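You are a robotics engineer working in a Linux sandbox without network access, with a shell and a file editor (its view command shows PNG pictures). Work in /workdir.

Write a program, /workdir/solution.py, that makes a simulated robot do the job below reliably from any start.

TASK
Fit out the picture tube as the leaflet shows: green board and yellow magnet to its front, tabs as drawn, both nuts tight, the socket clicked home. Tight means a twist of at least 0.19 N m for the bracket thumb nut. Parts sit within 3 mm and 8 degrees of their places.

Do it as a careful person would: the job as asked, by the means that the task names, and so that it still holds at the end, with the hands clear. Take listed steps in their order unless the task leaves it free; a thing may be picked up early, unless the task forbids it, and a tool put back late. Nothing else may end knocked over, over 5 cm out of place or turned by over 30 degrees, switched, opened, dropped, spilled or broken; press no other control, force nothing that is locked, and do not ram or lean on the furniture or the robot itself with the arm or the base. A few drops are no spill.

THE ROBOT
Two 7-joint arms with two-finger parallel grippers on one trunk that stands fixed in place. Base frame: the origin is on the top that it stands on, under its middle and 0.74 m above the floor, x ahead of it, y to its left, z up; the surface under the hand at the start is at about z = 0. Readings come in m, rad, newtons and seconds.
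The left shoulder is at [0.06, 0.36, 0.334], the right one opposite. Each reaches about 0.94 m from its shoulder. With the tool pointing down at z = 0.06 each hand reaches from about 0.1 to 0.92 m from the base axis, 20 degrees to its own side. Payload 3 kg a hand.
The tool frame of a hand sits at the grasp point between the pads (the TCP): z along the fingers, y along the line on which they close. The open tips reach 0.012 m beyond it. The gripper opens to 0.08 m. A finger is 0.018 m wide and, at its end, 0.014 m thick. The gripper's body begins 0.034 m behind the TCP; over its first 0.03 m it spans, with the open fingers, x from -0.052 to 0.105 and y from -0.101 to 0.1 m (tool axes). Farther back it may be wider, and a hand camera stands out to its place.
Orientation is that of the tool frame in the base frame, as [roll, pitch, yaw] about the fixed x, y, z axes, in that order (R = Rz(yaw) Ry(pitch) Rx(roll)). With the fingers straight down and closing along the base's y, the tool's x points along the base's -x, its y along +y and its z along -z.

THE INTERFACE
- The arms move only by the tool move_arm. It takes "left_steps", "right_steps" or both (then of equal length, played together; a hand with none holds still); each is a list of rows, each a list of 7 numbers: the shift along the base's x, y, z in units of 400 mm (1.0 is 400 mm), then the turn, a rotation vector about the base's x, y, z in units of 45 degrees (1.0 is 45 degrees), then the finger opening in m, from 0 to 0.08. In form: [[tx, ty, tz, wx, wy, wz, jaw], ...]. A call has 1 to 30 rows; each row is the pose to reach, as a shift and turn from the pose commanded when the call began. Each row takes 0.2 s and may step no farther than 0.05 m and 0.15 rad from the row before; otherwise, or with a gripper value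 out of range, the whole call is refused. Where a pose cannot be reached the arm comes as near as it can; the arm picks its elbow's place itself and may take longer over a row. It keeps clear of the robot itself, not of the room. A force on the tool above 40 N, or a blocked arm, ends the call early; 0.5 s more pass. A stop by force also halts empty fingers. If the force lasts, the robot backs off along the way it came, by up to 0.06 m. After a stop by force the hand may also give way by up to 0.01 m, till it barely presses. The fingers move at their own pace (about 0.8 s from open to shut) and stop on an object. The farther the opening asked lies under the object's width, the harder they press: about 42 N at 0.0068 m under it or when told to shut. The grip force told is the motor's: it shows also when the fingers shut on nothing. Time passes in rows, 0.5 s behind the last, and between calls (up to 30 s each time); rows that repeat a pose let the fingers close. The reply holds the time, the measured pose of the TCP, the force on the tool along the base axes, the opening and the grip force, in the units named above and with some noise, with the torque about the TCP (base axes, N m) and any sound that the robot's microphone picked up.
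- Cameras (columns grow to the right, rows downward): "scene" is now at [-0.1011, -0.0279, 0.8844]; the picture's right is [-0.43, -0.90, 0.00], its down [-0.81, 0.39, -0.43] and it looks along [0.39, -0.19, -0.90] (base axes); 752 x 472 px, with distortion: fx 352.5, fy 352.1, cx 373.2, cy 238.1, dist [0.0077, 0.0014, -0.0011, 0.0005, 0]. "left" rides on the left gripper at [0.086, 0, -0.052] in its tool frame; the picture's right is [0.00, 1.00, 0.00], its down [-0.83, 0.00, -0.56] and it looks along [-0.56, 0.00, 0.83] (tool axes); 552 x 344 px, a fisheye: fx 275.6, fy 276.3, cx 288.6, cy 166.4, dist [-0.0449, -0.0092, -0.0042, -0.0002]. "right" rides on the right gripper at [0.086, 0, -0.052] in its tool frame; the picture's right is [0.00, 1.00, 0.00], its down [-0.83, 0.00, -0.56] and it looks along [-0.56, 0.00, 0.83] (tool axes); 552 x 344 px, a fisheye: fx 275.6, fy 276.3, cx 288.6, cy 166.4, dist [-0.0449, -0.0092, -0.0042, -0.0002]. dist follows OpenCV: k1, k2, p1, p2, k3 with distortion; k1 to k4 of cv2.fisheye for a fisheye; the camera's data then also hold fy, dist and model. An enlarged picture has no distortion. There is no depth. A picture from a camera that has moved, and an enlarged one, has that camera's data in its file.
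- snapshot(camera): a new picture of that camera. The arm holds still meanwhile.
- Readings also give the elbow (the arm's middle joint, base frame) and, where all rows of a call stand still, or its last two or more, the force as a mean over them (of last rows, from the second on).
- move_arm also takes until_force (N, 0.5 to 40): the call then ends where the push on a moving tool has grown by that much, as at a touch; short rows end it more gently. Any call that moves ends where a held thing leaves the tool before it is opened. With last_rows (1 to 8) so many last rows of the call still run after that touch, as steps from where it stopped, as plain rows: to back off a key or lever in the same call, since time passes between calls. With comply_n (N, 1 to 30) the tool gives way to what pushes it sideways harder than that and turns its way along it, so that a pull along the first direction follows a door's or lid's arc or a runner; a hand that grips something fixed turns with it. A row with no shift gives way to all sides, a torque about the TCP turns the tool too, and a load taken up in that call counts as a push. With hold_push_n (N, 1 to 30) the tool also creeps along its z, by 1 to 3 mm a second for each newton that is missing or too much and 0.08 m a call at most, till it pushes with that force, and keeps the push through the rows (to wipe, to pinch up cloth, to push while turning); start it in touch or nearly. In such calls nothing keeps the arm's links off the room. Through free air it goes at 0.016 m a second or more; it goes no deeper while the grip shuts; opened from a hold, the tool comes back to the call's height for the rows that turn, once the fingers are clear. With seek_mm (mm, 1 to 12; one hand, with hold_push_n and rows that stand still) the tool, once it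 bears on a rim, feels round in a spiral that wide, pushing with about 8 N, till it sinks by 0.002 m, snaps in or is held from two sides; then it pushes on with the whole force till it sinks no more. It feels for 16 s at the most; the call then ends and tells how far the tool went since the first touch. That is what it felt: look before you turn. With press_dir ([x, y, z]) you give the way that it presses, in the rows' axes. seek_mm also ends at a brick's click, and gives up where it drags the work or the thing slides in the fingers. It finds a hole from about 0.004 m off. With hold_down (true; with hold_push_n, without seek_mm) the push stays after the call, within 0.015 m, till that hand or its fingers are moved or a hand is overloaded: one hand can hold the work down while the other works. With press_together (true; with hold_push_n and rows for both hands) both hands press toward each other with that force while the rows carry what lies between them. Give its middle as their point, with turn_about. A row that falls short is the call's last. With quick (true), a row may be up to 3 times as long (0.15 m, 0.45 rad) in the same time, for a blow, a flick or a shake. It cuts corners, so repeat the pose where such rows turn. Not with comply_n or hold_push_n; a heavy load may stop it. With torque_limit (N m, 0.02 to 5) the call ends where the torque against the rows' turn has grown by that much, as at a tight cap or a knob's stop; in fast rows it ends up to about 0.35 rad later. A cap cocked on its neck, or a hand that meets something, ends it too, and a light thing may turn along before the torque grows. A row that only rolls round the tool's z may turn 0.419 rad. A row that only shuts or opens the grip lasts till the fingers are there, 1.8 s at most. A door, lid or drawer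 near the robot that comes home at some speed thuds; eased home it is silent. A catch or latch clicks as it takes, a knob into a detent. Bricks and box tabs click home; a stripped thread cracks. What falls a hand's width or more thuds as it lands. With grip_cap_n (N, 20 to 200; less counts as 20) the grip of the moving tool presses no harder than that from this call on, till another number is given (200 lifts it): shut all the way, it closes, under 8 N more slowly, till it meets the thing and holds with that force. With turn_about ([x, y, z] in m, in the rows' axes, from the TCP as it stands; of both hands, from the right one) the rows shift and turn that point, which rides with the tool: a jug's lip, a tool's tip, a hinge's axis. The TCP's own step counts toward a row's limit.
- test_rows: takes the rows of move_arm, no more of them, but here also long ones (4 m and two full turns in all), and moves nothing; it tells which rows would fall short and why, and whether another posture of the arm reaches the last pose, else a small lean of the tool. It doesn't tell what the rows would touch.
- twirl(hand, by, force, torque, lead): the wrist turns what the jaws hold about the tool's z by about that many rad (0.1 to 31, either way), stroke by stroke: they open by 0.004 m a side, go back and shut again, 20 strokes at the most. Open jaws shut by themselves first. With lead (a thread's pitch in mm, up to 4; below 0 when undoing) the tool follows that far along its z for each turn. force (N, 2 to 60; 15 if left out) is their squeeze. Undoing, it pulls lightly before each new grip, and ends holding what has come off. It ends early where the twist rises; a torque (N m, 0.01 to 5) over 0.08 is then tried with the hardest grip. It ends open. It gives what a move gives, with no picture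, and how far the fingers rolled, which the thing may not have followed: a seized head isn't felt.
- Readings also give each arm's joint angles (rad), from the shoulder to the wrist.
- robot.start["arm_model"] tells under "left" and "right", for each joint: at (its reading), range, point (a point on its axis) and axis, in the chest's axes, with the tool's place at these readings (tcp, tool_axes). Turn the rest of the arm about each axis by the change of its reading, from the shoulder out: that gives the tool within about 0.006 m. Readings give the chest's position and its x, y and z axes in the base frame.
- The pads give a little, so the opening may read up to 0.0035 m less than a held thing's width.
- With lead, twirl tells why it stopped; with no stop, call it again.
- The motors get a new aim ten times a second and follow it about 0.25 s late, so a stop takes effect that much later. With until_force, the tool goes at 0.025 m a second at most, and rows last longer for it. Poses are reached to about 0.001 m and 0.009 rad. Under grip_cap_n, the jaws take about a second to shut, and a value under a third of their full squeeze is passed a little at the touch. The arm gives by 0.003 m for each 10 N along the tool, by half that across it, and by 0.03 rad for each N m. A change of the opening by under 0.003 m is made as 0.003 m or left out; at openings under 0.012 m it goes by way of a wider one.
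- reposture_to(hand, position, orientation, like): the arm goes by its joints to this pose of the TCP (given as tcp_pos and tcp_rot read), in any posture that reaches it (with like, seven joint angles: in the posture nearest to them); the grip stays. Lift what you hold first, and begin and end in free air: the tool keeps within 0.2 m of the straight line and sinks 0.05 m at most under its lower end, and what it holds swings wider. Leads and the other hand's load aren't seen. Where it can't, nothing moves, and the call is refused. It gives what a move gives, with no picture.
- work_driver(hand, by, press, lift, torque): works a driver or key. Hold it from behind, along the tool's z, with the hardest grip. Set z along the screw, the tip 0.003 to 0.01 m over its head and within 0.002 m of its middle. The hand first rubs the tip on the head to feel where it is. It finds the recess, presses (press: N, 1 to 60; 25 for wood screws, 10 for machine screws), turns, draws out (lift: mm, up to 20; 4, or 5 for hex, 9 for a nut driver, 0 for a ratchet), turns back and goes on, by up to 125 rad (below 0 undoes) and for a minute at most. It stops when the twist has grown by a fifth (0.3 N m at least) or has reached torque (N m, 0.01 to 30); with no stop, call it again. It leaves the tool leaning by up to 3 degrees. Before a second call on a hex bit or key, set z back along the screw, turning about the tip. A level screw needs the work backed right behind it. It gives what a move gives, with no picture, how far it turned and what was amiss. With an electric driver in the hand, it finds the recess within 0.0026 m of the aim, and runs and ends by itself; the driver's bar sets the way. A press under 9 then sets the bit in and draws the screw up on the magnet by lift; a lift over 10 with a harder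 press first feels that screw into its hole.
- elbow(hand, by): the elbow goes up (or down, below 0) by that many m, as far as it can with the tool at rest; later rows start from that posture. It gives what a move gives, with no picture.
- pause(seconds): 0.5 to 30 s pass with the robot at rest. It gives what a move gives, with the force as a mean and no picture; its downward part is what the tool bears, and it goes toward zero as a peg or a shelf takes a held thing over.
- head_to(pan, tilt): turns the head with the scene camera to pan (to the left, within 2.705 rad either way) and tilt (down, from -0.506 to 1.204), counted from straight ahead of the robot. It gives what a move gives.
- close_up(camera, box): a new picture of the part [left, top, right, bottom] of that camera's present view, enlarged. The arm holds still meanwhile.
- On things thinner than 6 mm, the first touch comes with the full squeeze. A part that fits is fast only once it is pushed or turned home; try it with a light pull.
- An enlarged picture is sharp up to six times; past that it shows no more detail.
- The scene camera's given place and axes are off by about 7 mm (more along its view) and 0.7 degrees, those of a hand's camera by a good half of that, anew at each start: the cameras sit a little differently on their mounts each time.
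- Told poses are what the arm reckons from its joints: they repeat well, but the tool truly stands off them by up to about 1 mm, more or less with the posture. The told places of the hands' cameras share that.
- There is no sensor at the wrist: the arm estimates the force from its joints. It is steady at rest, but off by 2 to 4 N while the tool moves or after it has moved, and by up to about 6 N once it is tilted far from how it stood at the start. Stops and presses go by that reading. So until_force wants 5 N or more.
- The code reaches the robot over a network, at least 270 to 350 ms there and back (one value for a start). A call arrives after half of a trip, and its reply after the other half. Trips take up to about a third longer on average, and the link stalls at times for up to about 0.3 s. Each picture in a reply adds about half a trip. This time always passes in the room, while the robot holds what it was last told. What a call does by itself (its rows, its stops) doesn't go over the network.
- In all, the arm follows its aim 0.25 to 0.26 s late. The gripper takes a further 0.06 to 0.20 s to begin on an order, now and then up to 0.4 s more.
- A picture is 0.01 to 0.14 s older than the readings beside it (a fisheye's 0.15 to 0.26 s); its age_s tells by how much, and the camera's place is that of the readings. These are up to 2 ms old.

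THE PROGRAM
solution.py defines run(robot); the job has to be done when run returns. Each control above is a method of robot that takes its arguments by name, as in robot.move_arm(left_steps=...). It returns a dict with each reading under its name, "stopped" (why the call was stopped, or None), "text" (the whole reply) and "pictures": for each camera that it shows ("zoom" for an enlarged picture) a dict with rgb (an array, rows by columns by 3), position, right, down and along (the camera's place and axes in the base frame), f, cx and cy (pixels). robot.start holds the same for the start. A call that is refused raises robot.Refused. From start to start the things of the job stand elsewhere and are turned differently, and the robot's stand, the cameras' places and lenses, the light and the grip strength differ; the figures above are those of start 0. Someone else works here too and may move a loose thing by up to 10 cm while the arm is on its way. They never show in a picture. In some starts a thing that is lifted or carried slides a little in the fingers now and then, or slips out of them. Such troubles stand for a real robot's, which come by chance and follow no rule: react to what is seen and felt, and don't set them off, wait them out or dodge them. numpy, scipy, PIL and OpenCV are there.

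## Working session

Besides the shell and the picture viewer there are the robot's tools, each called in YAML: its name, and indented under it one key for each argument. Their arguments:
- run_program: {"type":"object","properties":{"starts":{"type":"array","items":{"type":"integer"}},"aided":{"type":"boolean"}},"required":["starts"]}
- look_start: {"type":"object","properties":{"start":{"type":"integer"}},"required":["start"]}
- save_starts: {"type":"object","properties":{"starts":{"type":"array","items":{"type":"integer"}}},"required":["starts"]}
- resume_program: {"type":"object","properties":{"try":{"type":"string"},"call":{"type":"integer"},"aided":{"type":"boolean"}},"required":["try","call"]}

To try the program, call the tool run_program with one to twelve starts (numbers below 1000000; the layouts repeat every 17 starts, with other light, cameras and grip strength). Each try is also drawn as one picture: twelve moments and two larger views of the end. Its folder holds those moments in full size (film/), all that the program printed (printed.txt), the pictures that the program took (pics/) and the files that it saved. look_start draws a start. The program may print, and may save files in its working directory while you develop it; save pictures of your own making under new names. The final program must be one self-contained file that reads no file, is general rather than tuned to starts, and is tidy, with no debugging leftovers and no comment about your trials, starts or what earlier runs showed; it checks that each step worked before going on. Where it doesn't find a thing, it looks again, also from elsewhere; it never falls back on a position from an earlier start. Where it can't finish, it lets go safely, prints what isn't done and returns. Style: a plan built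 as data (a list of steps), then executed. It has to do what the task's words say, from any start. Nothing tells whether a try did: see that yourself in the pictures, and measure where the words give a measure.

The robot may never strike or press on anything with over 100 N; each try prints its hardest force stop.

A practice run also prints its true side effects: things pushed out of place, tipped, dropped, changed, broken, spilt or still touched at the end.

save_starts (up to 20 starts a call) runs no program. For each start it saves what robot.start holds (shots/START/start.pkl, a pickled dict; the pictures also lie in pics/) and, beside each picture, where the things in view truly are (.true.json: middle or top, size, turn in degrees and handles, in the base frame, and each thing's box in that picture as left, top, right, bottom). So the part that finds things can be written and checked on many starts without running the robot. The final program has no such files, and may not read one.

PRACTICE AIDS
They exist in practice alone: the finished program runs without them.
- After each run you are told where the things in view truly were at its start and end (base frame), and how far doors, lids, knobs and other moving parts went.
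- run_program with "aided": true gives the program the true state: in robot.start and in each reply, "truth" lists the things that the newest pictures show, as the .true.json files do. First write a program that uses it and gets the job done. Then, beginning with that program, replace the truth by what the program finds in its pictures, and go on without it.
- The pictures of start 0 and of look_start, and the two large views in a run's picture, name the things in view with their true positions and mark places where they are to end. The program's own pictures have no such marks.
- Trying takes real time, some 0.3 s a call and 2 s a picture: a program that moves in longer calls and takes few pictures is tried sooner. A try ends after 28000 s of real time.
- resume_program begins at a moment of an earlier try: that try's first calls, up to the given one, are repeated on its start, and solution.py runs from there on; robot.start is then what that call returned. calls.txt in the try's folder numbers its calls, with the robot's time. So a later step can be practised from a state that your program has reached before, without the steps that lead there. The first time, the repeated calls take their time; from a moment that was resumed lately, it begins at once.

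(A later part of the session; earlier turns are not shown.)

```bash
cd /workdir; cat src/e_view.py src/f_scene.py
```

```text
# ---------------------------------------------------------------- pictures

FAINT = 0.3                         # the step in tone for each pixel that counts half as an edge
GLARE = 235                         # where green is brighter than this, the colour is washed out


class View:
    """A picture with its camera; `mount` corrects the camera's told pose."""

    def __init__(self, picture, mount=np.eye(4)):
        self.rgb = picture["rgb"].astype(np.float32)
        self.focal = np.array([picture["f"], picture.get("fy", picture["f"])])
        self.centre, self.bend = np.array([picture["cx"], picture["cy"]]), picture.get("dist")
        axes = Rotation.from_matrix(np.c_[picture["right"], picture["down"], picture["along"]])
        self.told = pose(picture["position"], axes.as_rotvec())
        self.T = self.told @ mount
        self.tone = cv2.GaussianBlur(np.sqrt(self.rgb + 4), (0, 0), 0.7)

    def project(self, points):
        """Pixels of points in the base frame."""
        p = (points - self.T[:3, 3]) @ self.T[:3, :3]
        if self.bend is None:
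            return self.centre + self.focal * p[..., :2] / np.maximum(p[..., 2:], 1e-6)
        off = np.hypot(p[..., :1], p[..., 1:2]) + 1e-12
        angle = np.arctan2(off, p[..., 2:])
        bent = angle * np.polyval([*self.bend[::-1], 1], np.minimum(angle, 1.2) ** 2)
        return self.centre + self.focal * p[..., :2] * bent / off

    def eye(self, T):
        """The camera's place in the frame T."""
        return (self.T - T)[:3, 3] @ T[:3, :3]

    def inside(self, pixels, border=2):
        return np.all((pixels > border) & (pixels < np.array(self.rgb.shape[1::-1]) - 1 - border), -1)

    def scale(self, point):
        """Pixels for each metre at a point."""
        across = np.cross(point - self.T[:3, 3], self.T[:3, 1])
        return np.linalg.norm(self.project(point + MM * across / np.linalg.norm(across)) - self.project(point)) / MM

    def chroma(self, points):
        return chroma_of(sample(self.rgb, self.project(points)))

    def shows(self, points, bench, colour):
        """The share of the points that show in a colour; a pale one may also be washed out."""
        rgb = sample(self.rgb, self.project(points))
        return (within(chroma_of(rgb) - bench, colour) | (rgb[..., 1] > GLARE) & (colour in PALE)).mean()

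    def aim(self, height=0.0):
        """The point at a height that shows in the middle of the picture (of a fisheye: on its axis)."""
        ray = np.zeros(2) if self.bend is not None else (np.array(self.rgb.shape[1::-1]) / 2 - self.centre) / self.focal
        ray = self.T[:3, :3] @ np.r_[ray, 1]
        return self.T[:3, 3] + ray * (height - self.T[2, 3]) / ray[2]


def chroma_of(rgb):
    """Log ratios of red and of blue to green."""
    logs = np.log(rgb + 3)
    return logs[..., [0, 2]] - logs[..., 1:2]


def within(chroma, colour):
    return np.all((chroma > np.array(colour)[:, 0]) & (chroma < np.array(colour)[:, 1]), -1)


def sample(image, pixels):
    """The image's values at an array of pixel positions."""
    rows = np.clip(pixels, -9, 9999).astype(np.float32).reshape(len(pixels), -1, 2)
    values = cv2.remap(image, rows, None, cv2.INTER_LINEAR, borderMode=cv2.BORDER_REPLICATE)
    return values.reshape(pixels.shape[:-1] + image.shape[2:])


def plane(centre, reach, step):
    """A level square grid of points; its rows run along y and its columns along x."""
    ticks = np.arange(-np.ceil(reach / step), np.ceil(reach / step) + 1) * step
    return np.stack(np.broadcast_arrays(ticks[None], ticks[:, None], 0), -1) + centre


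def edge_peaks(view, edges, T, reach):
    """Where the picture has an edge across each edge point, within `reach` pixels.

    Gives the points, their normals in the picture, the pixels found and a weight for each.
    """
    pixels = view.project(apply(T, edges[:, 0]))
    tangent = view.project(apply(T, edges[:, 0] + 0.1 * MM * edges[:, 1])) - pixels
    tangent /= np.linalg.norm(tangent, axis=1, keepdims=True)
    normal = tangent[:, ::-1] * (1, -1)
    offsets = np.arange(-np.ceil(reach) - 1.5, np.ceil(reach) + 1.6, 0.5)
    line = pixels[:, None] + offsets[:, None] * normal[:, None]
    profile = sum(sample(view.tone, line + k * tangent[:, None]) for k in (-1, 0, 1)) / 3
    slope, offsets = np.linalg.norm(profile[:, 2:] - profile[:, :-2], axis=-1), offsets[2:-2]
    before, here, after = slope[:, :-2], slope[:, 1:-1], slope[:, 2:]
    strength = np.where((here >= before) & (here > after), here ** 2 / (here ** 2 + FAINT ** 2), 0)
    k = np.arange(len(here)), np.argmax(strength * here ** 0.3 * np.exp(-(offsets / reach) ** 2), axis=1)
    between = np.clip((after - before)[k] / np.maximum(2 * here - before - after, 1e-6)[k], -1, 1) / 4
    return edges[:, 0], normal, pixels + (offsets[k[1]] + between)[:, None] * normal, strength[k] * view.inside(pixels)


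def fit_edges(views, edges, T, slack, reach, marks=None, showing=None):
    """Move a shape from T till its edges lie on those in the pictures: (pose, share of the edges that were found).

    `slack` tells how far it may be off along and about its own axes (0 holds it); six more numbers free the
    camera's mount likewise, and the views are then left corrected. The edges may at first be `reach` off.
    `marks` gives for each view a point of the shape and its pixel; `showing` gives the edges that an eye sees.
    """
    showing = showing or partial(facing, edges)
    slack = np.r_[slack, np.zeros(12 - len(slack))]
    free, middle = slack > 0, edges[:, 0].mean(0)
    cameras, scales = [v.T for v in views], np.array([v.scale(apply(T, middle)) for v in views])

    def move(x):
        d = np.zeros(12)
        d[free] = x * slack[free]
        for view, camera in zip(views, cameras):
            view.T = camera @ pose(d[6:9], d[9:])
        return T @ pose(middle + d[:3], d[3:6]) @ pose(-middle)

    def misses(x):
        at = move(x)
        return np.concatenate([((v.project(apply(at, points)) - found) * normal).sum(1)
                               for v, (points, normal, found, _) in zip(views, peaks)]
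                              + [v.project(apply(at, point)) - found for v, (point, found) in zip(views, marks or [])])

    x = np.zeros(free.sum())
    for narrow in (1, 1, .6, .4, .25, .15, .15):
        at, widths = move(x), np.maximum(1.5, reach * narrow * scales)
        peaks = [edge_peaks(v, showing(v.eye(at)), at, width) for v, width in zip(views, widths)]
        counts = [len(p[3]) for p in peaks]
        strength, widths = np.concatenate([p[3] for p in peaks]), np.repeat(widths, counts)
        for _ in range(3):
            miss = misses(x)
            weights = np.full(len(miss), 4.0)
            weights[:len(widths)] = np.sqrt(strength / (widths ** 2 + (2.5 * miss[:len(widths)]) ** 2))
            J = np.array([misses(x + 1e-3 * e) - miss for e in np.eye(len(x))]) * weights / 1e-3
            x = x - np.linalg.solve(J @ J.T + np.eye(len(x)), J @ (miss * weights) + x)
    close = np.exp(-(misses(x)[:len(widths)] / np.repeat(np.maximum(1, 0.3 * MM * scales), counts)) ** 2)
    return move(x), (strength * close).mean()


def edge_field(view, grid, step):
    """The direction of the edges on a level grid, as complex numbers of twice their angle and of size up to 1."""
    pixels = view.project(grid)
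    blur = max(0.3, 0.45 * step * view.scale(grid.mean((0, 1))))
    flat = sample(cv2.GaussianBlur(view.tone, (0, 0), blur), pixels)
    slope = cv2.Sobel(flat, -1, 1, 0, scale=1 / 8) + 1j * cv2.Sobel(flat, -1, 0, 1, scale=1 / 8)
    power = (abs(slope) ** 2).sum(-1)
    faint = FAINT * min(1, step * view.scale(grid.mean((0, 1))))
    return (slope ** 2).sum(-1) / (power + 0.5 * cv2.GaussianBlur(power, (0, 0), 2) + faint ** 2) * view.inside(pixels)


def match_edges(field, edges, step, turn=0):
    """For each place on the grid of an edge field, how well the edges match there, seen from above."""
    place, along = (np.exp(1j * turn) * (edges[:, k, 0] + 1j * edges[:, k, 1]) for k in (0, 1))
    size = int(abs(place).max() / step) + 2
    kernel = np.zeros((2 * size + 1,) * 2, complex)
    np.add.at(kernel, tuple(np.rint(v / step).astype(int) + size for v in (place.imag, place.real)), -along ** 2)
    return sum(cv2.filter2D(np.float32(f(field)), -1, np.float32(f(kernel))) for f in (np.real, np.imag)) / len(edges)


def search_edges(view, edges, centre, reach, step, turns=(0,), keep=4):
    """Level poses at the height of `centre` in which the shape's topmost edges best match the picture."""
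    height = edges[:, 0, 2].max()
    edges = edges[edges[:, 0, 2] > height - 1.6 * MM]
    grid = plane(centre + UP * height, reach + np.linalg.norm(edges[:, 0, :2], axis=1).max(), step)
    field = edge_field(view, grid, step)
    best, turned = np.zeros(field.shape), np.zeros(field.shape)
    for turn in turns:
        match = match_edges(field, edges, step, turn)
        turned, best = np.where(match > best, turn, turned), np.maximum(match, best)
    near = abs(grid[..., :2] - centre[:2]).max(-1) <= reach
    rows, columns = np.nonzero((best == ndimage.maximum_filter(best, 5)) & near & (best > 0.1))
    order = np.argsort(-best[rows, columns])[:keep]
    return [level(grid[r, c] - UP * height, turned[r, c]) for r, c in zip(rows[order], columns[order])]


def find_pins(view, tube, reach):
    """The middle of the tips of the tube's pins, within `reach` of where the pose `tube` has it, or None.

    The tips show as bright spots, unless they lie in the shade; the cap's rim below them is a second cue.
    """
    step, middle = 0.125 * MM, apply(tube, UP * PIN_TOP)
    grid = plane(middle, reach + .013, step)
    flat = cv2.GaussianBlur(sample(view.tone.mean(-1), view.project(grid)), (0, 0), 3.2)
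    (yy, xy), xx = np.gradient(np.gradient(flat, axis=0)), np.gradient(np.gradient(flat, axis=1), axis=1)
    spots = np.sqrt(np.maximum(-(xx + yy) / 2 - np.hypot((xx - yy) / 2, xy), 0) / 0.05)
    match = np.mean([np.roll(np.tanh(spots), (-round(y / step), -round(x / step)), (0, 1))
                     for x, y, _ in PINS @ tube[:3, :3].T], 0)
    rim = match_edges(edge_field(view, grid + UP * (CAP_TOP - PIN_TOP), step), CAP, step)
    match = np.where(np.linalg.norm(grid - middle, axis=-1) < reach, match + 0.5 * rim, 0)
    best = np.unravel_index(match.argmax(), match.shape)
    rival = match[np.linalg.norm(grid - grid[best], axis=-1) > 1.5 * MM].max()
    return grid[best] if match[best] > max(0.6, 1.3 * rival) else None

# ---------------------------------------------------------------- reading the scene

PLAIN = 0.3                         # how plainly the colour of a nose has to show


def bench_chroma(views):
    """The chroma of the green bench, from the greener pixels of the pictures."""
    pixels = np.concatenate([chroma_of(cv2.blur(v.rgb, (3, 3)))[::3, ::3].reshape(-1, 2) for v in views])
    return np.median(pixels[pixels[:, 0] < np.percentile(pixels[:, 0], 30)], 0) + (.015, 0)


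def find_tube(views, bench):
    """The tube's pose from pictures of the bench, by its stand and the red spot on its front, or None."""
    found = []
    for view in views:
        for T in search_edges(view, STAND, view.aim(), .2, 1.5 * MM, np.arange(0, 180, 2) * DEG, keep=3):
            if view.shows(apply(T, STAND_FACE), bench, BEIGE) > 0.5:
                found.append(fit_edges([view], STAND, T, (.003, .003, .004, 0, 0, .03), .002))
    T, share = max(found, key=lambda f: f[1], default=(None, 0))
    if share < 0.45:
        return None
    ways = [level(T[:3, 3] * (1, 1, 0), azimuth_of(side * T[:3, 0])) for side in (1, -1)]
    red = [sum(v.shows(apply(T, ANODE), bench, SCARLET) for v in views) for T in ways]
    return ways[int(np.argmax(red))] if abs(red[0] - red[1]) > 0.2 else None


def turn_to_nose(views, bench, part, T):
    """T turned to where the colour and the edges of the part's nose show, and how plainly its colour does."""
    n, turns = part.nose, np.arange(720) * 0.5 * DEG
    spin = (T[:3, :3] @ Rotation.from_rotvec(turns[:, None] * UP).as_matrix()).transpose(0, 2, 1)
    half = n.half - MM / 2
    patch = box_points((part.radius + MM, n.reach - MM / 2), (-half, half), (n.top, n.top), 1.5 * MM)
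    rim = np.vstack([oblong(part.radius, n.reach - bevel, n.half - bevel, n.top, sides=3) for bevel in (0, .8 * MM)])
    patch, places, along = patch @ spin + T[:3, 3], rim[:, 0] @ spin + T[:3, 3], rim[:, 1] @ spin
    tints, edges = [], []
    for view in [view for view in views if view.inside(view.project(patch)).mean() > 0.8]:
        step = max(0.25 * MM, 0.8 / view.scale(T[:3, 3]))
        steep, flat = (((sample(view.tone, view.project(places + way * step))
                         - sample(view.tone, view.project(places - way * step))) ** 2).sum(-1)
                       for way in (np.cross(along, T[:3, 2]), along))
        edges.append(((steep - flat) / (steep + flat + 4 * FAINT ** 2)).mean(1))
        tints.append(np.tanh(np.maximum((view.chroma(patch) - bench) @ n.tint, 0) / 0.2).mean(1))
    if not tints:
        return T, 0
    tint = np.mean(tints, 0)
    best = ndimage.gaussian_filter1d(tint + 0.5 * np.mean(edges, 0), 2, mode="wrap").argmax()
    return T @ level((0, 0, 0), turns[best]), tint[best] - np.median(tint)


def fit_part(view, bench, part, starts, slack, reach):
    """The best fit of a part's edges from some poses; `slack` leaves out the turn about its own axis."""
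    slack = (*slack, .08 if part.symmetry > 1 else 0)
    T, share = max((fit_edges([view], part.edges(), T, slack, reach) for T in starts), key=lambda fit: fit[1])
    if part.nose:
        T, plain = turn_to_nose([view], bench, part, T)
        share *= plain > PLAIN
    return T, share


def sightings(view, bench, part, centre, reach, keep=4):
    """Where a picture shows the part, level and within `reach` of `centre`: [(share of its edges, pose)]."""
    step = np.clip(0.9 / view.scale(centre + UP * part.height), 0.3 * MM, 1.2 * MM)
    turns = {BRACKET: np.arange(0, 180, 1.5), SOCKET: np.arange(0, 45, 5)}.get(part, np.zeros(1)) * DEG
    found = []
    for T in search_edges(view, np.vstack(part.rims), centre, reach, step * (1 + (part is BRACKET)), turns, keep):
        if view.shows(apply(T, circle(part.face, part.height)[:, 0]), bench, part.colour) < 0.5:
            continue
        T, plain = turn_to_nose([view], bench, part, T) if part.nose else (T, 1)
        if plain > PLAIN:
            found.append(fit_part(view, bench, part, [T], (.002, .002, .001, 0, 0), 1.2 * MM)[::-1])
    return sorted(found, key=lambda f: -f[0])


def find_parts(views, bench, part):
    """Where pictures of the bench show a part: [(score, pose)], the best first."""
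    seen = sorted([s for v in views for z in part.lies_at for s in sightings(v, bench, part, v.aim(z), .27, keep=10)],
                  key=lambda s: -s[0])
    found = []
    while seen:
        T = seen[0][1]
        same = [np.linalg.norm(other[:2, 3] - T[:2, 3]) < .01 for _, other in seen]
        shares, seen = [s[0] for s, alike in zip(seen, same) if alike], [s for s, alike in zip(seen, same) if not alike]
        T[2, 3] = min(part.lies_at, key=lambda z: abs(z - T[2, 3]))
        if part.nose:
            T = turn_to_nose(views, bench, part, T)[0]
        found.append((shares[0] + 0.25 * sum(shares[1:2]), T))
    return sorted(found, key=lambda f: -f[0])


def flattened(view, edges, T, centre):
    """Edges as they fall along the lines of sight on the level plane through `centre`, counted from there."""
    rays = (apply(T, edges[:, 0] + step * edges[:, 1]) - view.T[:3, 3] for step in (0, 0.1 * MM))
    places, ahead = (view.T[:3, 3] - centre + ray * (centre[2] - view.T[2, 3]) / ray[:, 2:] for ray in rays)
    return np.stack([places, (ahead - places) / np.linalg.norm(ahead - places, axis=1, keepdims=True)], 1)


def find_fallen(views, bench, part, spot):
    """How a part lies near a spot on the bench, whichever way up, by pictures from several sides: its pose, or None."""
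    step, lifts = (1.6 if part is BRACKET else 0.9) * MM, np.arange(4) * .005
    centre, found = spot + UP * part.radius / 2, []
    grid = plane(centre, 1.8 * part.size(), step)
    near = np.linalg.norm(grid - centre, axis=-1, keepdims=True) < 0.8 * part.size()
    fields = [np.dstack([edge_field(view, grid + UP * lift, step) for lift in lifts]) for view in views]
    for T in [part.set_on(spot, T) for T in part.attitudes()]:
        match = near * sum(match_edges(field, flattened(view, part.contours(view.eye(T)), T, centre), step)
                           for view, field in zip(views, fields))
        row, column, k = np.unravel_index(match.argmax(), match.shape)
        found.append((match.max() - 3 * lifts[k], shifted(T, grid[row, column] - centre + UP * lifts[k])))
    slack = (.003, .003, .003, .15, .15, .05 * (part is BRACKET))
    fits = [fit_edges(views, part.edges(), T, slack, 2.5 * step, showing=part.contours)
            for _, T in sorted(found, key=lambda f: -f[0])[:8]]
    T, share = max(fits, key=lambda fit: fit[1] + 100 * min(0, apply(fit[0], part.outline())[:, 2].min() + .003))
    if share < 0.33:
        return None
    return turn_to_nose(views, bench, part, T)[0] if part.nose else T


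class Relief:
    """Whatever stands on the bench: the room that no line of sight to bare bench has passed through."""
    STEP, LOW, HIGH = .005, np.array([0, -1.1, 0]), np.array([.76, .5, .38])
    CEILING = .28                   # nothing on the bench is higher
    SLENDER = 1.45                  # nor higher than that many times its width

    def __init__(self, views, bench):
        xs, ys, self.zs = (np.arange(a, b, self.STEP) for a, b in zip(self.LOW, self.HIGH))
        self.floor = np.stack(np.meshgrid(xs, ys, [0], indexing="ij"), -1)[:, :, 0]
        self.centre, self.radius, self.top = (self.LOW + self.HIGH)[:2] / 2, 1, self.CEILING + .02
        bare = [(v, self.bare(v, bench)) for v in views]
        taken, self.filled = (~self.clear(bare, self.floor + UP * z) for z in (0, .007))
        full = np.zeros(taken.shape + (int(self.CEILING / self.STEP),), bool)
        full[taken] = ~self.clear(bare, self.floor[taken][:, None] + UP * self.zs[:full.shape[2], None])
        labels, _ = ndimage.label(full)
        heights = (np.isin(labels, labels[taken, 0]) * np.arange(1, full.shape[2] + 1)).max(-1) * self.STEP
        patches, n = ndimage.label(taken)
        width = 2 * self.STEP * ndimage.maximum(ndimage.distance_transform_edt(taken), patches, np.arange(n + 1))
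        self.heights, self.field = np.minimum(heights, self.SLENDER * width[patches]), None

    @staticmethod
    def bare(view, bench):
        """The pixels that show bare bench."""
        rgb = cv2.blur(view.rgb, (3, 3))
        green = np.uint8(within(chroma_of(rgb) - bench, BENCH) & (rgb[..., 1] > 20) & (rgb[..., 1] < GLARE))
        green = cv2.morphologyEx(green, cv2.MORPH_OPEN, np.ones((5, 5)))
        _, labels, stats, _ = cv2.connectedComponentsWithStats(green, connectivity=4)
        return green * (stats[:, cv2.CC_STAT_AREA] > 600)[labels]

    @staticmethod
    def clear(bare, points):
        seen = np.zeros(points.shape[:-1], bool)
        for view, mask in bare:
            pixels = view.project(points[~seen])
            inside = view.inside(pixels)
            inside[inside] = mask[tuple(np.rint(pixels[inside]).astype(int).T[::-1])]
            seen[~seen] = inside
        return seen

    def leave_out(self, obstacles, margin):
        """Forget what is known better as these obstacles."""
        for o in obstacles:
            self.heights[o.distance(self.floor - UP) < margin] = 0
            self.filled[o.distance(self.floor - UP) < margin / 3] = False
        self.field = None

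    def news(self, earlier):
        """The spots where something lies that an earlier relief doesn't have."""
        patches, n = ndimage.label(ndimage.binary_opening(self.filled & ~earlier.filled, np.ones((2, 2))))
        return [self.floor[patches == k + 1].mean(0) for k in range(n)]

    def corners(self):
        return np.empty((0, 3))

    def distance(self, p):
        if self.field is None:
            heights = ndimage.grey_opening(self.heights, 2)
            heights = np.maximum(heights, ndimage.maximum_filter(heights, 3) * (heights > 0))
            free = self.zs >= heights[..., None]
            self.field = np.float32((ndimage.distance_transform_edt(free) - 0.5) * self.STEP)
            self.field -= np.float32(np.clip((self.zs - .08) * 0.1, 0, .012))
        index = (p - self.LOW) / self.STEP
        gap = ndimage.map_coordinates(self.field, np.moveaxis(index, -1, 0), order=1, mode="nearest")
        return np.hypot(np.maximum(gap, 0), np.maximum(self.LOW[0] - .015 - p[..., 0], 0)) + np.minimum(gap, 0)
```

```bash
cd /workdir; cat src/d_parts.py; cat dev/x5.py dev/hi.sh dev/trace.py dev/log.py dev/stock.py dev/f2.py
```

```text
# ---------------------------------------------------------------- the things

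def circle(radius, height, facing=0, centre=(0, 0)):
    """Edge points round a level circle, each as (place, direction, way it faces): up, out (1) or in (-1)."""
    angles = np.linspace(0, 2 * np.pi, max(6, int(2 * np.pi * radius / (1.5 * MM))), endpoint=False)
    out = np.c_[np.cos(angles), np.sin(angles), 0 * angles]
    return np.stack([out * radius + (*centre, height), np.cross(UP, out), facing * out + (0 if facing else UP)], 1)


def oblong(back, front, half, height, facing=0, step=MM, sides=4):
    """Edge points round a level oblong; with three sides, the back is left out."""
    corners = np.array([(back, -half, height), (front, -half, height), (front, half, height), (back, half, height)])
    edges = []
    for a, b in zip(corners[:sides], np.roll(corners, -1, 0)):
        length = np.linalg.norm(b - a)
        along = (b - a) / length
        edges += [(a + along * s, along, np.cross(along, UP) if facing else UP)
                  for s in np.arange(step, length - step / 2, step)]
    return np.array(edges)


def ring(radius, height, lip=.0116):
    """The edges of a ring whose bore is chamfered to fit the tube's neck."""
    return [circle(radius, height), circle(lip, height), circle(.0105, height - MM),
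            circle(radius, 0, 1), circle(.0105, MM, -1)]


def facing(edges, eye):
    """The edges of an upright shape that face the point `eye`."""
    sight = eye - edges[:, 0]
    return edges[(sight * edges[:, 2]).sum(1) > np.minimum(0.1 * np.linalg.norm(sight, axis=1), sight[:, 2] - MM)]


# Colours are ranges of log(red / green) and log(blue / green), counted from those of the bench.
BENCH = ((-.09, .085), (-.075, .055))
GREY = ((.07, .28), (0, .27))
BEIGE = ((.12, .27), (-.03, .11))
BRASS = ((.07, .46), (-.8, .26))
RUST = ((.45, 1.1), (-.35, .08))
BROWN = ((.22, 1.3), (-.9, .18))
SCARLET = ((.45, 2.5), (-.2, .35))
AZURE = ((-.8, .15), (.35, 1.3))
PALE = (GREY, BEIGE, BRASS)


@dataclass(frozen=True)
class Nose:
    """A tab, board or magnet that stands out along a part's x; `tint` is the way its colour differs from the bench."""
    reach: float
    half: float
    bottom: float
    top: float
    tint: tuple


@dataclass(frozen=True, eq=False)
class Part:
    """A part's frame sits in the middle of its underside, with x along its nose or length."""
    name: str
    radius: float                   # half the width at which it is gripped
    height: float
    rims: list                      # its edges, without those of the nose
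    face: float                     # a radius at which its top shows its colour
    colour: tuple
    nose: Nose = None
    foot: float = 0.0               # radius at the underside, where that is wider
    grip_height: float = 0.0        # least height of the pads' middle over the underside
    symmetry: int = 0               # how many turns look alike; 0 where any does
    lies_at: tuple = (0.0,)         # heights at which its underside may lie
    free: float = np.pi             # how far the closing line may turn from square to the nose
    squeezes: tuple = (0.0,)        # the openings to ask for when gripping it; a soft part has to stay round
    stack: tuple = ()               # where it has a top and an underside: bottom, top, bore and radius of its layers

    def opening(self):
        return 2 * self.radius + .016

    def edges(self):
        n = self.nose
        return np.vstack(self.rims + [oblong(self.radius, n.reach, n.half, z, z < n.top, sides=3)
                                      for z in ((n.top, n.bottom) if n else ())])

    def outline(self):
        """Points on the part, in its own frame."""
        if self is BRACKET:
            return box_points((-.078, .078), (-.019, .019), (0, self.height), .02)
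        rim = np.array([heading(a) for a in np.arange(12) * np.pi / 6])
        points = [rim * max(self.radius, self.foot), rim * self.radius + UP * self.height]
        if self.nose:
            n = self.nose
            points.append(box_points((self.radius, n.reach), (-n.half, n.half), (0, n.top), 1))
        return np.vstack(points)

    def contours(self, eye):
        """The edges that show from the point `eye` of the part's frame, however it lies."""
        if self is BRACKET:
            return facing(self.edges(), eye)
        layers = np.array(self.stack) * MM if self.stack else [(0, self.height, .0108, self.radius)]
        rims = [rim for layer in layers for rim in product(layer[2:], layer[:2])]
        edges = [circle(*rim) for rim in rims if rim[0] and rims.count(rim) == 1]
        for (bottom, top, _, radius), side in product(layers, (1, -1)):
            out = heading(azimuth_of(eye) + side * np.arccos(radius / max(radius, np.hypot(*eye[:2]))))
            edges.append([(out * radius + UP * z, UP, out) for z in np.arange(bottom + MM, top, 1.5 * MM)])
        edges = np.vstack(edges)
        x, y, z = (edges[:, 0] + np.arange(MM, 2 * self.radius, 1.5 * MM)[:, None, None] * eye / np.linalg.norm(eye)).T
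        hidden = [np.min([z - bottom, top - z, np.hypot(x, y) - bore, radius - np.hypot(x, y)], 0) > 0.1 * MM
                  for bottom, top, bore, radius in layers]
        return edges[~np.any(hidden, (0, 2))]

    def middle(self, T):
        return apply(T, UP * self.height / 2)

    def size(self):
        return np.linalg.norm(self.outline() - UP * self.height / 2, axis=1).max()

    def settled(self, T):
        """The pose near T in which the part lies as it should."""
        return level((*self.middle(T)[:2], min(self.lies_at, key=lambda z: abs(z - T[2, 3]))), azimuth_of(T[:3, 0]))

    def lies_well(self, T):
        return abs(apply(T - self.settled(T), self.outline())[:, 2]).max() < .004

    def set_on(self, spot, T):
        """T, shifted till the part's middle is over a spot and its lowest point on it."""
        return shifted(T, spot - (*self.middle(T)[:2], apply(T, self.outline())[:, 2].min()))

    def attitudes(self):
        """The ways in which the part may be turned after a fall."""
        if self is BRACKET:
            return [level(STILL, turn * DEG) @ pose(STILL, (0, tilt * DEG, 0))
                    for turn in range(0, 180, 2) for tilt in (-8, 0, 8)]
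        return [level(STILL, turn) @ pose(STILL, (0, tilt, 0))
                for tilt in np.arange(0, 181 if self.stack else 91, 15) * DEG
                for turn in np.linspace(0, 2 * np.pi, 1 + int(36 * np.sin(tilt)), endpoint=False)]

    def obstacles(self, T):
        top = apply(T, self.outline())[:, 2].max()
        if self is BRACKET:
            return [Block(T[:3, 3], azimuth_of(T[:3, 0]), (.078, .019), top)]
        found = [Pillar(self.middle(T), max(self.radius, self.foot), top)]
        if self.nose:
            middle = apply(T, np.array([self.nose.reach / 2, 0, 0]))
            found.append(Block(middle, azimuth_of(T[:3, 0]), (self.nose.reach / 2, self.nose.half), top))
        return found


REST_TOP = .014                                             # the wooden rest under the bracket
CUSHION = Part("rubber cushion ring", .021, .008, ring(.0208, .008, .01185), .0165, RUST,
               squeezes=3 * (.039, .040, .0395, .0385))
YOKE = Part("deflection yoke", .023, .032, [circle(.0231, .032), circle(.0106, .032)], .017, GREY,
            Nose(.028, .012, .015, .029, (-1, -1)), foot=.027, grip_height=.027, symmetry=1, free=38 * DEG,
            stack=((0, 3, 10.6, 27), (3, 29, 10.6, 16), (29, 32, 10.6, 23.1)))
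BRACKET = Part("yoke bracket", .019, .005,
               [oblong(-.078, .078, .019, .005, step=2.5 * MM), oblong(-.078, .078, .019, 0, 1, step=5 * MM),
                circle(.01125, .005), circle(.004, .005, 0, (-.066, 0)), circle(.004, .005, 0, (.066, 0))],
               .015, GREY, grip_height=.005, symmetry=2, lies_at=(REST_TOP, 0.0), free=DEG)
NUT = Part("bracket thumb nut", .013, .014, [circle(.01255, .014), circle(.01255, 0, 1)] + 4 * [circle(.00345, .014)],
           .008, BRASS, grip_height=.012, stack=((0, 4, 3.45, 8), (4, 14, 3.45, 12.55)))
RED = Part("red centring ring", .017, .008, ring(.017, .008), .0143, SCARLET,
           Nose(.031, .005, .0005, .0075, (1, 0)), symmetry=1, free=44 * DEG)
BLUE = replace(RED, name="blue centring ring", colour=AZURE, nose=replace(RED.nose, tint=(0, 1)))
MAGNET = Part("focus magnet", .0225, .014, ring(.0224, .0135, .01155) + [circle(.0219, .014)], .017, GREY)
TRAP = Part("ion trap", .0145, .010, ring(.0143, .010), .013, BRASS,
            Nose(.0251, .0079, .0005, .0095, (.3, -1)), symmetry=1, free=26 * DEG)
SOCKET = Part("neck socket", .013, .018, [circle(.01105, .018), circle(.0129, .0165), circle(.0129, 0, 1)]
              + [circle(r, .018, 0, heading(k * np.pi / 4)[:2] * .0075) for k in range(8) for r in (.0008, .0016)],
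              .0045, BROWN, grip_height=.016, symmetry=8,
              stack=((0, 8.8, 7.2, 13), (8.8, 16.5, 0, 12.9), (16.5, 18, 0, 11.1)))

# The tube's frame sits on the bench under the neck, with x to its front.
STAND = np.vstack([oblong(-.058, .058, .080, .008, step=3 * MM), oblong(-.058, .058, .080, 0, 1, step=6 * MM)])
STAND_FACE = oblong(-.053, .053, .072, .008, step=.01)[:, 0]
ANODE = box_points((.034, .040), (-.004, .004), (.045, .045), .003)                 # the red spot on its front
CAP = np.vstack([circle(.00985, 0), circle(.00885, 0)])
PINS = np.array([heading(k * np.pi / 4) * .00525 for k in (0, 2, 3, 4, 5, 6, 7)])
NECK_RADIUS, CAP_TOP, PIN_TOP = .010, .164, .172
POST_SPAN, POST_TOP, STUD_TOP = .066, .108, .130
THREAD_START = .120                 # where the underside of a nut comes to rest before it is turned
HOVER = .06                         # how far over a part the hand comes and goes


def tube_obstacles(T):
    """The bare tube on its stand."""
    turn, centre = azimuth_of(T[:3, 0]), T[:3, 3]
    found = [Block(centre, turn, (.058, .080), .008), Block(centre, turn, (.044, .057), .038),
             Block(centre, turn, (.034, .044), .055), Pillar(centre, .022, .068),
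             Pillar(centre, NECK_RADIUS, CAP_TOP), Pillar(centre, .006, PIN_TOP)]
    for side in (-1, 1):
        post = apply(T, np.array([0, side * POST_SPAN, 0]))
        found += [Pillar(post, .0055, POST_TOP), Pillar(post, .003, STUD_TOP)]
    return found


def rest_obstacles(T):
    """The bracket's rest, if its pose is known: a plate with a rib at each end."""
    if T is None:
        return []
    turn = azimuth_of(T[:3, 0])
    ribs = [Block(T[:3, 3] + T[:3, 0] * along, turn, (.006, .022), REST_TOP) for along in (-.039, .039)]
    return [Block(T[:3, 3], turn, (.045, .022), .005), *ribs]


@dataclass(eq=False)
class Thing:
    """A part and where it was last seen."""
    part: Part
    T: np.ndarray

# ---------------------------------------------------------------- sabotage test
_SAB={}
_thread=Job.thread
def thread(J,seat,goal,miss):
    """let the part go on the top of the neck, once"""
    mode=_SAB.pop(seat.part,None) if seat.part is not BRACKET else None
    if mode:
        log('SABOTAGE',seat.part.name,mode); J.gauge_hold(); J.gauge_tube(); arm=J.arm
        goal=shifted(turned_like(J.held,seat.pose(J.tube),goal),heading(azimuth_of(arm.T[:3,0]))*(.003 if mode=='top' else 0))
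        arm.glide(at_height(goal,CARRY+.002)@J.tool); arm.lower(at_height(goal,.166)@J.tool,until_force=8)
        arm.set_jaw(J.held.opening()); J.check_hold()
    return _thread(J,seat,goal,miss)
Job.thread=thread
_fetch=Job.fetch
def fetch(J,seat):
    goal=_fetch(J,seat)
    mode=_SAB.pop(BRACKET,None) if seat.part is BRACKET else None
    if mode: log('SABOTAGE bracket',mode)
    if mode=='bench':
        rest,J.rest=J.rest,None
        J.relief.heights[np.min([o.distance(J.relief.floor-UP) for o in rest_obstacles(rest)],0)<.01]=.015; J.relief.field=None
        J.lay_down(); J.rest=rest; J.relief.leave_out(rest_obstacles(rest),.015)
        raise Failed('laid on the bench')
    if mode=='drop':
        J.arm.set_jaw(J.held.opening()); J.check_hold()
    if mode=='back':
        raise Failed('back to the rest')
    return goal
Job.fetch=fetch
_r2=run
def run(robot):
    R=np.random.default_rng(int(abs(sum(robot.start['pictures']['right']['rgb'].astype(int).ravel()[::97]))))
    _SAB.update({CUSHION:R.choice(['top','top','drop']),YOKE:R.choice(['','','drop']),BRACKET:R.choice(['bench','bench','drop','drop','back']),RED:R.choice(['','top','drop'])})
    _print({p.name:str(m) for p,m in _SAB.items()})
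    del PLAN[12:16], PLAN[7:11]
    _r2(robot)
#!/bin/bash
# hi.sh RUN from-pattern nlines: the program's own steps only
grep -v "     fit \|#.*\(repost\|snap\|close\)\|-> [a-z ]*(\|REFUSED\|^free_spots\|^map_bench\|^look_round\|^  cpu\|^gauge_\|^ways\|^places_for" /workdir/runs/$1/log.txt | sed -n "/$2/,\$p" | grep -v "${5:-^$}" | sed 's/ t=[0-9]* ([0-9.]*)//; s/Tz=[-0-9.]*//; s/move_a //; s/rubber cushion ring/cush/g; s/centring ring//g' | cut -c1-${4:-130} | head -${3:-80}

# ---------------------------------------------------------------- development trace
import sys, traceback, functools
META=[]; JOB=[]
def _tr(name,near=None):
    L=JOB[0].robot; c=[t for k,t in L.truth.items() if t['name']==name]
    if near is not None: c.sort(key=lambda t:np.linalg.norm(np.subtract(t['centre'],near)))
    return c[0] if c else None
def _fmt(T): return '(%.1f %.1f %.1f) az %.1f tilt %.1f'%(*(T[:3,3]*1000),azimuth_of(T[:3,0])/DEG,np.arccos(min(1,T[2,2]))/DEG)
def _short(a):
    if isinstance(a,Part): return a.name
    if isinstance(a,list): return '[%d]'%len(a)
    if isinstance(a,Seat): return a.part.name+str(a.post or '')
    if isinstance(a,Thing): return a.part.name+_fmt(a.T)
    if isinstance(a,Choice) and a.grip: return 'score %.3f side %.0f lean %.0f slide %.3f'%(a.score,a.grip.side/DEG,a.grip.lean/DEG,a.grip.slide)
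    if isinstance(a,np.ndarray): return _fmt(a) if a.shape==(4,4) else str(a)
    return str(a)[:60]
def _wrap(name):
    f=getattr(Job,name)
    def g(s,*a,**k):
        log(name,*map(_short,a)); t=time.process_time()
        r=f(s,*a,**k)
        if name in('gauge_tube','calibrate','locate_tube'):
            tr=_tr('picture tube'); log('  -> tube',_fmt(s.tube),'truth',tr and (tr['centre'],tr['yaw']))
        if name=='gauge_hold':
            T=s.arm.T@np.linalg.inv(s.tool); tr=_tr(s.held.name,T[:3,3]); log('  -> held',_fmt(T),'truth',tr and (tr['centre'],tr['yaw'],tr['tilt']))
        if name=='sight':
            tr=_tr(a[0].name,a[1][0][:3,3]); log('  -> seen',r is not None and _fmt(r),'truth',tr and (tr['centre'],tr['yaw'],tr['tilt']))
        if name=='take_stock':
            for th in s.things:
                tr=_tr(th.part.name,th.T[:3,3]); log('  ->',_short(th),'truth',tr and (tr['centre'],tr['yaw']))
            pickle.dump(dict(things=[(t.part.name,t.T) for t in s.things],rests=[(r[:2,3],azimuth_of(r[:3,0])) for r in [s.rest] if r is not None],heights=s.relief.heights,tube=s.tube,mount=s.eye.mount,truth=s.robot.truth),open('stock%d.pkl'%s.rounds,'wb'))
        if name in('take_stock','fetch','locate_tube'): log('  cpu %.0f s'%(time.process_time()-t))
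        return r
    setattr(Job,name,g)
for _n in [n for n,f in vars(Job).items() if callable(f) and n not in('__init__','viewpoints','furnish','underside','check_hold','holds','take_nut','note_hold','lost_over_tube') and not isinstance(f,staticmethod)]: _wrap(_n)
PLAN=[(n,getattr(Job,f.__name__),*a) for n,f,*a in PLAN]
_fit=fit_edges
def fit_edges(*a,**k):
    r=_fit(*a,**k); who=sys._getframe(1).f_code.co_name
    if who not in('sightings','find_tube'): log('     fit',who,'share %.2f'%r[1],_fmt(r[0]))
    return r
_sight=sightings
def sightings(view,bench,part,centre,reach,keep=4):
    r=_sight(view,bench,part,centre,reach,keep)
    if reach<.1: log('     sightings',part.name,['%.2f %s'%(s,_fmt(T)) for s,T in r[:2]])
    return r
for _n in('whole','cut'):
    def _mk(f):
        def g(s,*a):
            v=f(s,*a); J=JOB[0]; fr=sys._getframe(1)
            while fr.f_code.co_name in('zoom','g','<listcomp>'): fr=fr.f_back
            META.append(dict(n=J.robot.n+1,who=fr.f_code.co_name,T=J.arm.T,tool=J.tool,held=J.held and J.held.name,tube=J.tube,mount=s.mount,bench=J.bench,width=J.arm.width,fitted=len(J.fitted),truth=dict(J.robot.truth)))
            return v
        return g
    setattr(Eye,_n,_mk(getattr(Eye,_n)))
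_print=print
def print(*a): log('PRINT',*a); _print(*a)
_init=Job.__init__
def _new(s,robot): JOB.append(s); _init(s,robot)
Job.__init__=_new
_attempt=attempt
def attempt(job,name,*a):
    k=[i for i,s in enumerate(PLAN) if s[0]==name and tuple(s[1:])==a]
    if k and job.relief:
        pickle.dump(dict(things=[(t.part.name,t.T) for t in job.things or []],rests=[(r[:2,3],azimuth_of(r[:3,0])) for r in [job.rest] if r is not None],heights=job.relief.heights.astype(np.float16),tube=job.tube,mount=job.eye.mount,bench=job.bench,fitted=len(job.fitted),jaw=job.arm.jaw,call=job.robot.n,truth=job.robot.truth),open('state_%d.pkl'%k[0],'wb'))
        log('STEP',k[0],name,'call',job.robot.n)
    return _attempt(job,name,*a)
_run=run
def run(robot):
    try: _run(Logged(robot))
    except Exception: _print(traceback.format_exc()[-900:]); log(traceback.format_exc())
    pickle.dump(META,open('meta.pkl','wb'))

# ---------------------------------------------------------------- development log
import pickle, time
np.set_printoptions(precision=4, suppress=True, linewidth=220)
import builtins
LOG=open('log.txt','w')
def log(*a,**k): builtins.print(*a,file=LOG,flush=True)
class Logged:
    def __init__(s, robot):
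        s.r=robot; s.start=robot.start; s.Refused=robot.Refused; s.n=0; s.truth={}; s.tag=''; s.shots=[]; s.learn(robot.start)
    def learn(s,o):
        for t in o.get('truth') or []:
            k=t['name']
            if k=='bracket thumb nut':
                old=[q for q in s.truth if q.startswith(k)]
                near=[q for q in old if np.linalg.norm(np.subtract(s.truth[q]['centre'],t['centre']))<0.02]
                k=near[0] if near else k+str(len(old))
            s.truth[k]=t
    def __getattr__(s,name):
        f=getattr(s.r,name)
        def call(**kw):
            t=time.time()
            try: o=f(**kw)
            except s.Refused as e:
                log('   REFUSED',name,str(e)[:200],np.round(kw.get('like',[]),2).tolist()); raise
            s.n+=1; s.learn(o)
            extra=[l for l in o['text'].split('\n') if not l.startswith(('left','right_','chest','head','time','right joints allow')) and 'of its own' not in l]
            if name in('snapshot','close_up'): log('   #%d %s %s'%(s.n,name,s.tag),flush=True)
            elif 'right_tcp_pos' in o:
                log('   #%d %s t=%.0f (%.1f) p=%s w=%.4f g=%.0f F=%s Tz=%s'%(s.n,name[:6],o['time_s'],time.time()-t,o['right_tcp_pos'],o['right_width'],o['right_gripper_force'],o['right_contact_force'],o['right_ft_torque'][2]),*(['q=%s'%np.round(o['right_joint angles'],2).tolist()] if name=='reposture_to' else []),(o['stopped'] or '')[:110],*[e[:110] for e in extra if e!=o['stopped'] and 'stops so far' not in e],flush=True)
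            return o
        return call
exec(open('/workdir/dev/vis.py').read())
def rundir(n,pat='03[12]'): return glob.glob('/workdir/runs/%s_start%d'%(pat,n))[0]
def stocked(n):
    run=rundir(n); J=Job(Fake(n%17)); S=load(sorted(glob.glob(run+'/stock*.pkl'))[-1]); J.tube=S['tube']; J.eye.mount=S['mount']
    J.things=[Thing(PARTS[k],T) for k,T in S['things']]; J.rest=([level((*c,REST_TOP),a) for c,a in S['rests']]+[None])[0]
    R=J.relief=Relief.__new__(Relief); R.heights=S['heights']; R.field=None; R.filled=R.heights>0; J.clutter=R
    xs,ys,R.zs=(np.arange(a,b,R.STEP) for a,b in zip(R.LOW,R.HIGH)); R.floor=np.stack(np.meshgrid(xs,ys,[0],indexing='ij'),-1)[:,:,0]
    R.centre,R.radius,R.top=(R.LOW+R.HIGH)[:2]/2,1,R.CEILING+.02
    J.truth=S['truth']; J.run=run
    return J
def pic(run,m,mount=None):
    f=glob.glob(run+'/pics/%03d_*.json'%m['n']); f=[g for g in f if 'true' not in g][0]; d=json.load(open(f)); d['rgb']=np.array(Image.open(f[:-4]+'png').convert('RGB'))
    return View(d,m['mount'] if mount is None else mount)
def mapim(J,k=4):
    R=J.relief; im=cv2.applyColorMap(np.uint8(np.clip(R.heights/0.29*255,0,255)),cv2.COLORMAP_TURBO)[...,::-1]*(R.heights[...,None]>0)
    J.furnish()
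    for o in J.arm.space.room[2:]+J.arm.space.body[:3]+J.arm.space.body[4:]: im[o.distance(R.floor-UP)<0]=200
    return cv2.resize(im[::-1,::-1][:,40:-20].copy(),None,fx=k,fy=k,interpolation=cv2.INTER_NEAREST)
def why(J,tools,jaw):
    S=J.arm.space; hand=hand_points(jaw); full=S.room; out=[]; S.furnish([WALL]); base=S.hand_gaps(np.array(tools),hand)[0].min()
    for o in full:
        S.furnish([WALL,o]); g=S.hand_gaps(np.array(tools),hand)[0].min()
        if g<0.008 and g<base-1e-6: out.append('%s@%s %.1f'%(type(o).__name__,np.round(o.centre,2),g*1000))
    S.furnish(full); own=S.hand_gaps(np.array(tools),hand)[1].min()
    arm=[]
    for T in tools:
        q=J.arm.kin.postures(T)
        if not len(q): arm.append('unreach'); continue
        r,o=S.arm_gaps(q); m=J.arm.kin.margin(q); sc=np.min([(r-.006)*7,(o-SELF_GAP)*11,m],0); k=sc.argmax(); arm.append('r%.0f o%.0f m%.2f'%(r[k]*1000,o[k]*1000,m[k]))
    return 'own %.0f | %s | %s'%(own*1000,'; '.join(out),'; '.join(arm))
def soft(J,tools,jaw):
    S=J.arm.space; r,o,_=S.hand_gaps(np.array(tools),hand_points(jaw)); sc=min((r.min()-.0015)*25,(o.min()-SELF_GAP)*11)
    if sc<-.25: return sc
    for T in tools:
        q=J.arm.kin.postures(T)
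        if not len(q): return -1
        r,o=S.arm_gaps(q); sc=min(sc,np.min([(r-.006)*7,(o-SELF_GAP)*11,J.arm.kin.margin(q)],0).max())
    return sc
def upto(n,name,near):
    J=stocked(n); th=min([t for t in J.things if name in t.part.name],key=lambda t:np.linalg.norm(t.T[:2,3]-near))
    k=[s.part for s in SEATS].index(th.part)+(th.part is NUT); J.fitted=SEATS[:k]; J.things=[t for t in J.things if t.part not in [s.part for s in J.fitted]]; J.furnish(without=th)
    return J,th
def metas(run):
    M=load(run+'/meta.pkl'); F=sorted([f for f in glob.glob(run+'/pics/*.png') if not os.path.basename(f).startswith('000_')],key=lambda f:int(os.path.basename(f).split('_')[0]))
    F=F[-len(M):]
    assert len(F)==len(M),(len(F),len(M))
    for m,f in zip(M,F): m['n']=int(os.path.basename(f).split('_')[0]); m['file']=f
    return M
def staged(run,k):
    """the job as it stood at step k of a traced run"""
    run='/workdir/runs/'+run; J=Job(Fake(int(run.split('start')[1])%17)); S=load(run+'/state_%d.pkl'%k); J.tube=S['tube']; J.eye.mount=S['mount']; J.bench=S['bench']; J.fitted=SEATS[:S['fitted']]
    J.things=[Thing(PARTS[k],T) for k,T in S['things']]; J.rest=([level((*c,REST_TOP),a) for c,a in S['rests']]+[None])[0]
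    R=J.relief=Relief.__new__(Relief); R.heights=S['heights'].astype(float); R.field=None; R.filled=R.heights>0; J.clutter=R
    xs,ys,R.zs=(np.arange(a,b,R.STEP) for a,b in zip(R.LOW,R.HIGH)); R.floor=np.stack(np.meshgrid(xs,ys,[0],indexing='ij'),-1)[:,:,0]
    R.centre,R.radius,R.top=(R.LOW+R.HIGH)[:2]/2,1,R.CEILING+.02; J.truth=S['truth']; J.run=run; J.furnish()
    return J
def fallen(pat='065'):
    """close views of fallen parts: [(run, part, truth, views, meta)]"""
    out=[]
    for run in sorted(glob.glob('/workdir/runs/%s_*'%pat)):
        G={}
        for m in metas(run):
            if 'part' in m: G.setdefault((m['part'],tuple(m['t']['centre'])),[]).append(m)
        for (name,_),ms in G.items(): out.append((run,PARTS[name],ms[0]['t'],[pic(run,m) for m in ms],ms[0]))
    return out
exec(open('/workdir/dev/stock.py').read())
_f=fit_edges; SH=[]
def fit_edges(*a,**k):
    r=_f(*a,**k); SH.append(r[1]); return r
for run,part,t,views,m in sum([fallen(p) for p in sys.argv[1].split(',')],[]):
    t0=time.time(); SH.clear(); T=find_fallen(views,m['bench'],part,m['spot'])
    if T is None: print(run[-9:],part.name,'NONE',max(SH)); continue
    J=staged('065_'+run.split('_')[1],4); S=load(sorted(glob.glob(run+'/stock*.pkl'))[-1]); J.things=[Thing(PARTS[k],X) for k,X in S['things'] if np.linalg.norm(X[:2,3]-T[:2,3])>.02]; J.tube=S['tube']; J.furnish()
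    dev=abs(apply(T - part.settled(T), part.outline())[:, 2]).max(); msg=''
    if dev>.004:
        c=J.grips.way_to_right(part,T); msg='right %.4f'%c.score
        if c.score:
            J.held,J.tool=part,np.linalg.inv(T)@c.start; L=J.place_to_lay()
            msg+=' lean %.0f on %s left %.0f laid tilt %.0f low %.1f'%(np.degrees(np.arctan2(c.start[2,0],-c.start[2,2])),J.tool[:3,3]*1000,np.degrees(righting_lean(J.tool)[1]),np.degrees(np.arccos(L[2,2])),1000*apply(L,part.outline())[:,2].min())
    print(run[-9:],part.name[-8:],'tilt',t['tilt'],'%.2f/%.0f dev %.1f'%(max(SH),np.degrees(np.arccos(T[2,2])),dev*1000),msg,'%.0fs'%(time.time()-t0),flush=True)
```

```bash
cd /workdir; ls runs | grep ^078; for r in runs/078_*; do echo "== $r"; cat $r/printed.txt | cut -c1-160 | head -14; done
```

```text
078_start2001
078_start2004
078_start2005
078_start2008
078_start2009
078_start2010
078_start2012
078_start2013
078_start2014
078_start2015
== runs/078_start2001
{'rubber cushion ring': 'top', 'deflection yoke': '', 'yoke bracket': 'bench', 'red centring ring': 'drop'}
fit the rubber cushion ring: the rubber cushion ring isn't in the hand
fit the yoke bracket: laid on the bench
fit the yoke bracket: the yoke bracket isn't where it was
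fit the yoke bracket: the yoke bracket isn't in the hand
fit the red centring ring: the red centring ring isn't in the hand
The picture tube is fitted out.
== runs/078_start2004
{'rubber cushion ring': 'top', 'deflection yoke': '', 'yoke bracket': 'drop', 'red centring ring': 'top'}
fit the rubber cushion ring: the rubber cushion ring isn't in the hand
fit the yoke bracket: the yoke bracket isn't in the hand
fit the red centring ring: the red centring ring isn't in the hand
fit the red centring ring: stopped (right hand): the held thing left the tool; the commanded pose is now the measured one
The picture tube is fitted out.
== runs/078_start2005
{'rubber cushion ring': 'top', 'deflection yoke': '', 'yoke bracket': 'back', 'red centring ring': 'top'}
fit the rubber cushion ring: the rubber cushion ring isn't in the hand
fit the yoke bracket: back to the rest
fit the red centring ring: the red centring ring isn't in the hand
fit the red centring ring: the red centring ring wasn't seen
The picture tube is fitted out.
== runs/078_start2008
{'rubber cushion ring': 'drop', 'deflection yoke': '', 'yoke bracket': 'bench', 'red centring ring': 'drop'}
calibrate the hand's camera: the tube's pins weren't seen
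fit the rubber cushion ring: the rubber cushion ring isn't in the hand
fit the yoke bracket: laid on the bench
fit the yoke bracket: the yoke bracket isn't where it was
fit the red centring ring: the red centring ring isn't in the hand
The picture tube is fitted out.
== runs/078_start2009
{'rubber cushion ring': 'drop', 'deflection yoke': '', 'yoke bracket': 'drop', 'red centring ring': 'drop'}
fit the rubber cushion ring: the rubber cushion ring isn't in the hand
fit the rubber cushion ring: the rubber cushion ring isn't in the hand
fit the rubber cushion ring: the rubber cushion ring isn't where it was
fit the rubber cushion ring: the rubber cushion ring isn't where it was
fit the rubber cushion ring: the rubber cushion ring isn't where it was
fit the rubber cushion ring: the rubber cushion ring isn't where it was
fit the rubber cushion ring: the rubber cushion ring isn't where it was
fit the rubber cushion ring: the rubber cushion ring isn't where it was
Not done: fit the rubber cushion ring; fit the deflection yoke; fit the yoke bracket; fit the red centring ring; take the hand clear
== runs/078_start2010
{'rubber cushion ring': 'drop', 'deflection yoke': 'drop', 'yoke bracket': 'drop', 'red centring ring': ''}
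fit the rubber cushion ring: the rubber cushion ring isn't in the hand
fit the rubber cushion ring: the rubber cushion ring isn't in the hand
fit the deflection yoke: the deflection yoke isn't in the hand
fit the yoke bracket: the yoke bracket isn't in the hand
The picture tube is fitted out.
== runs/078_start2012
{'rubber cushion ring': 'top', 'deflection yoke': '', 'yoke bracket': 'drop', 'red centring ring': 'top'}
fit the rubber cushion ring: the rubber cushion ring isn't in the hand
fit the yoke bracket: the yoke bracket isn't in the hand
fit the red centring ring: the red centring ring isn't in the hand
The picture tube is fitted out.
== runs/078_start2013
{'rubber cushion ring': 'drop', 'deflection yoke': '', 'yoke bracket': 'back', 'red centring ring': 'top'}
fit the rubber cushion ring: the rubber cushion ring isn't in the hand
fit the yoke bracket: back to the rest
fit the red centring ring: the red centring ring isn't in the hand
fit the red centring ring: the red centring ring wasn't seen
fit the red centring ring: the red centring ring wasn't seen
fit the red centring ring: the red centring ring wasn't seen
fit the red centring ring: the red centring ring wasn't seen
fit the red centring ring: the red centring ring wasn't seen
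fit the red centring ring: the red centring ring isn't where it was
The picture tube is fitted out.
== runs/078_start2014
{'rubber cushion ring': 'top', 'deflection yoke': '', 'yoke bracket': 'drop', 'red centring ring': ''}
fit the rubber cushion ring: the rubber cushion ring isn't in the hand
fit the yoke bracket: the yoke bracket isn't in the hand
fit the red centring ring: the red centring ring lies otherwise than it seemed
The picture tube is fitted out.
== runs/078_start2015
{'rubber cushion ring': 'top', 'deflection yoke': '', 'yoke bracket': 'drop', 'red centring ring': ''}
fit the rubber cushion ring: the rubber cushion ring isn't in the hand
fit the rubber cushion ring: the rubber cushion ring isn't in the hand
fit the rubber cushion ring: the rubber cushion ring isn't where it was
^^^^^^^^^^^^^^^^^^^^^^^^^^^^^^^^^^^^^^^^^^^^^^^^^^^^^^^^^^^^^^^^^
  File "solution.py", line 1019, in <genexpr>
    T, share = max((fit_edges([view], part.edges(), T, slack, reach) for T in starts), key=lambda fit: fit[1])
                    ~~~~~~~~~^^^^^^^^^^^^^^^^^^^^^^^^^^^^^^^^^^^^^^^
  File "solution.py", line 2166, in fit_edges
    r=_fit(*a,**k); who=sys._getframe(1).f_code.co_name
  File "solution.py", line 900, in fit_edges
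    peaks = [edge_peaks(v, showing(v.eye(at)), at, width) for v, width in zip(views, widths)]
             ~~~~~~~~~~^^^^^^^^^^^^^^^^^^^^^^^^^^^^^^^^^^
  File "solution.py", line 862, in edge_peaks
```

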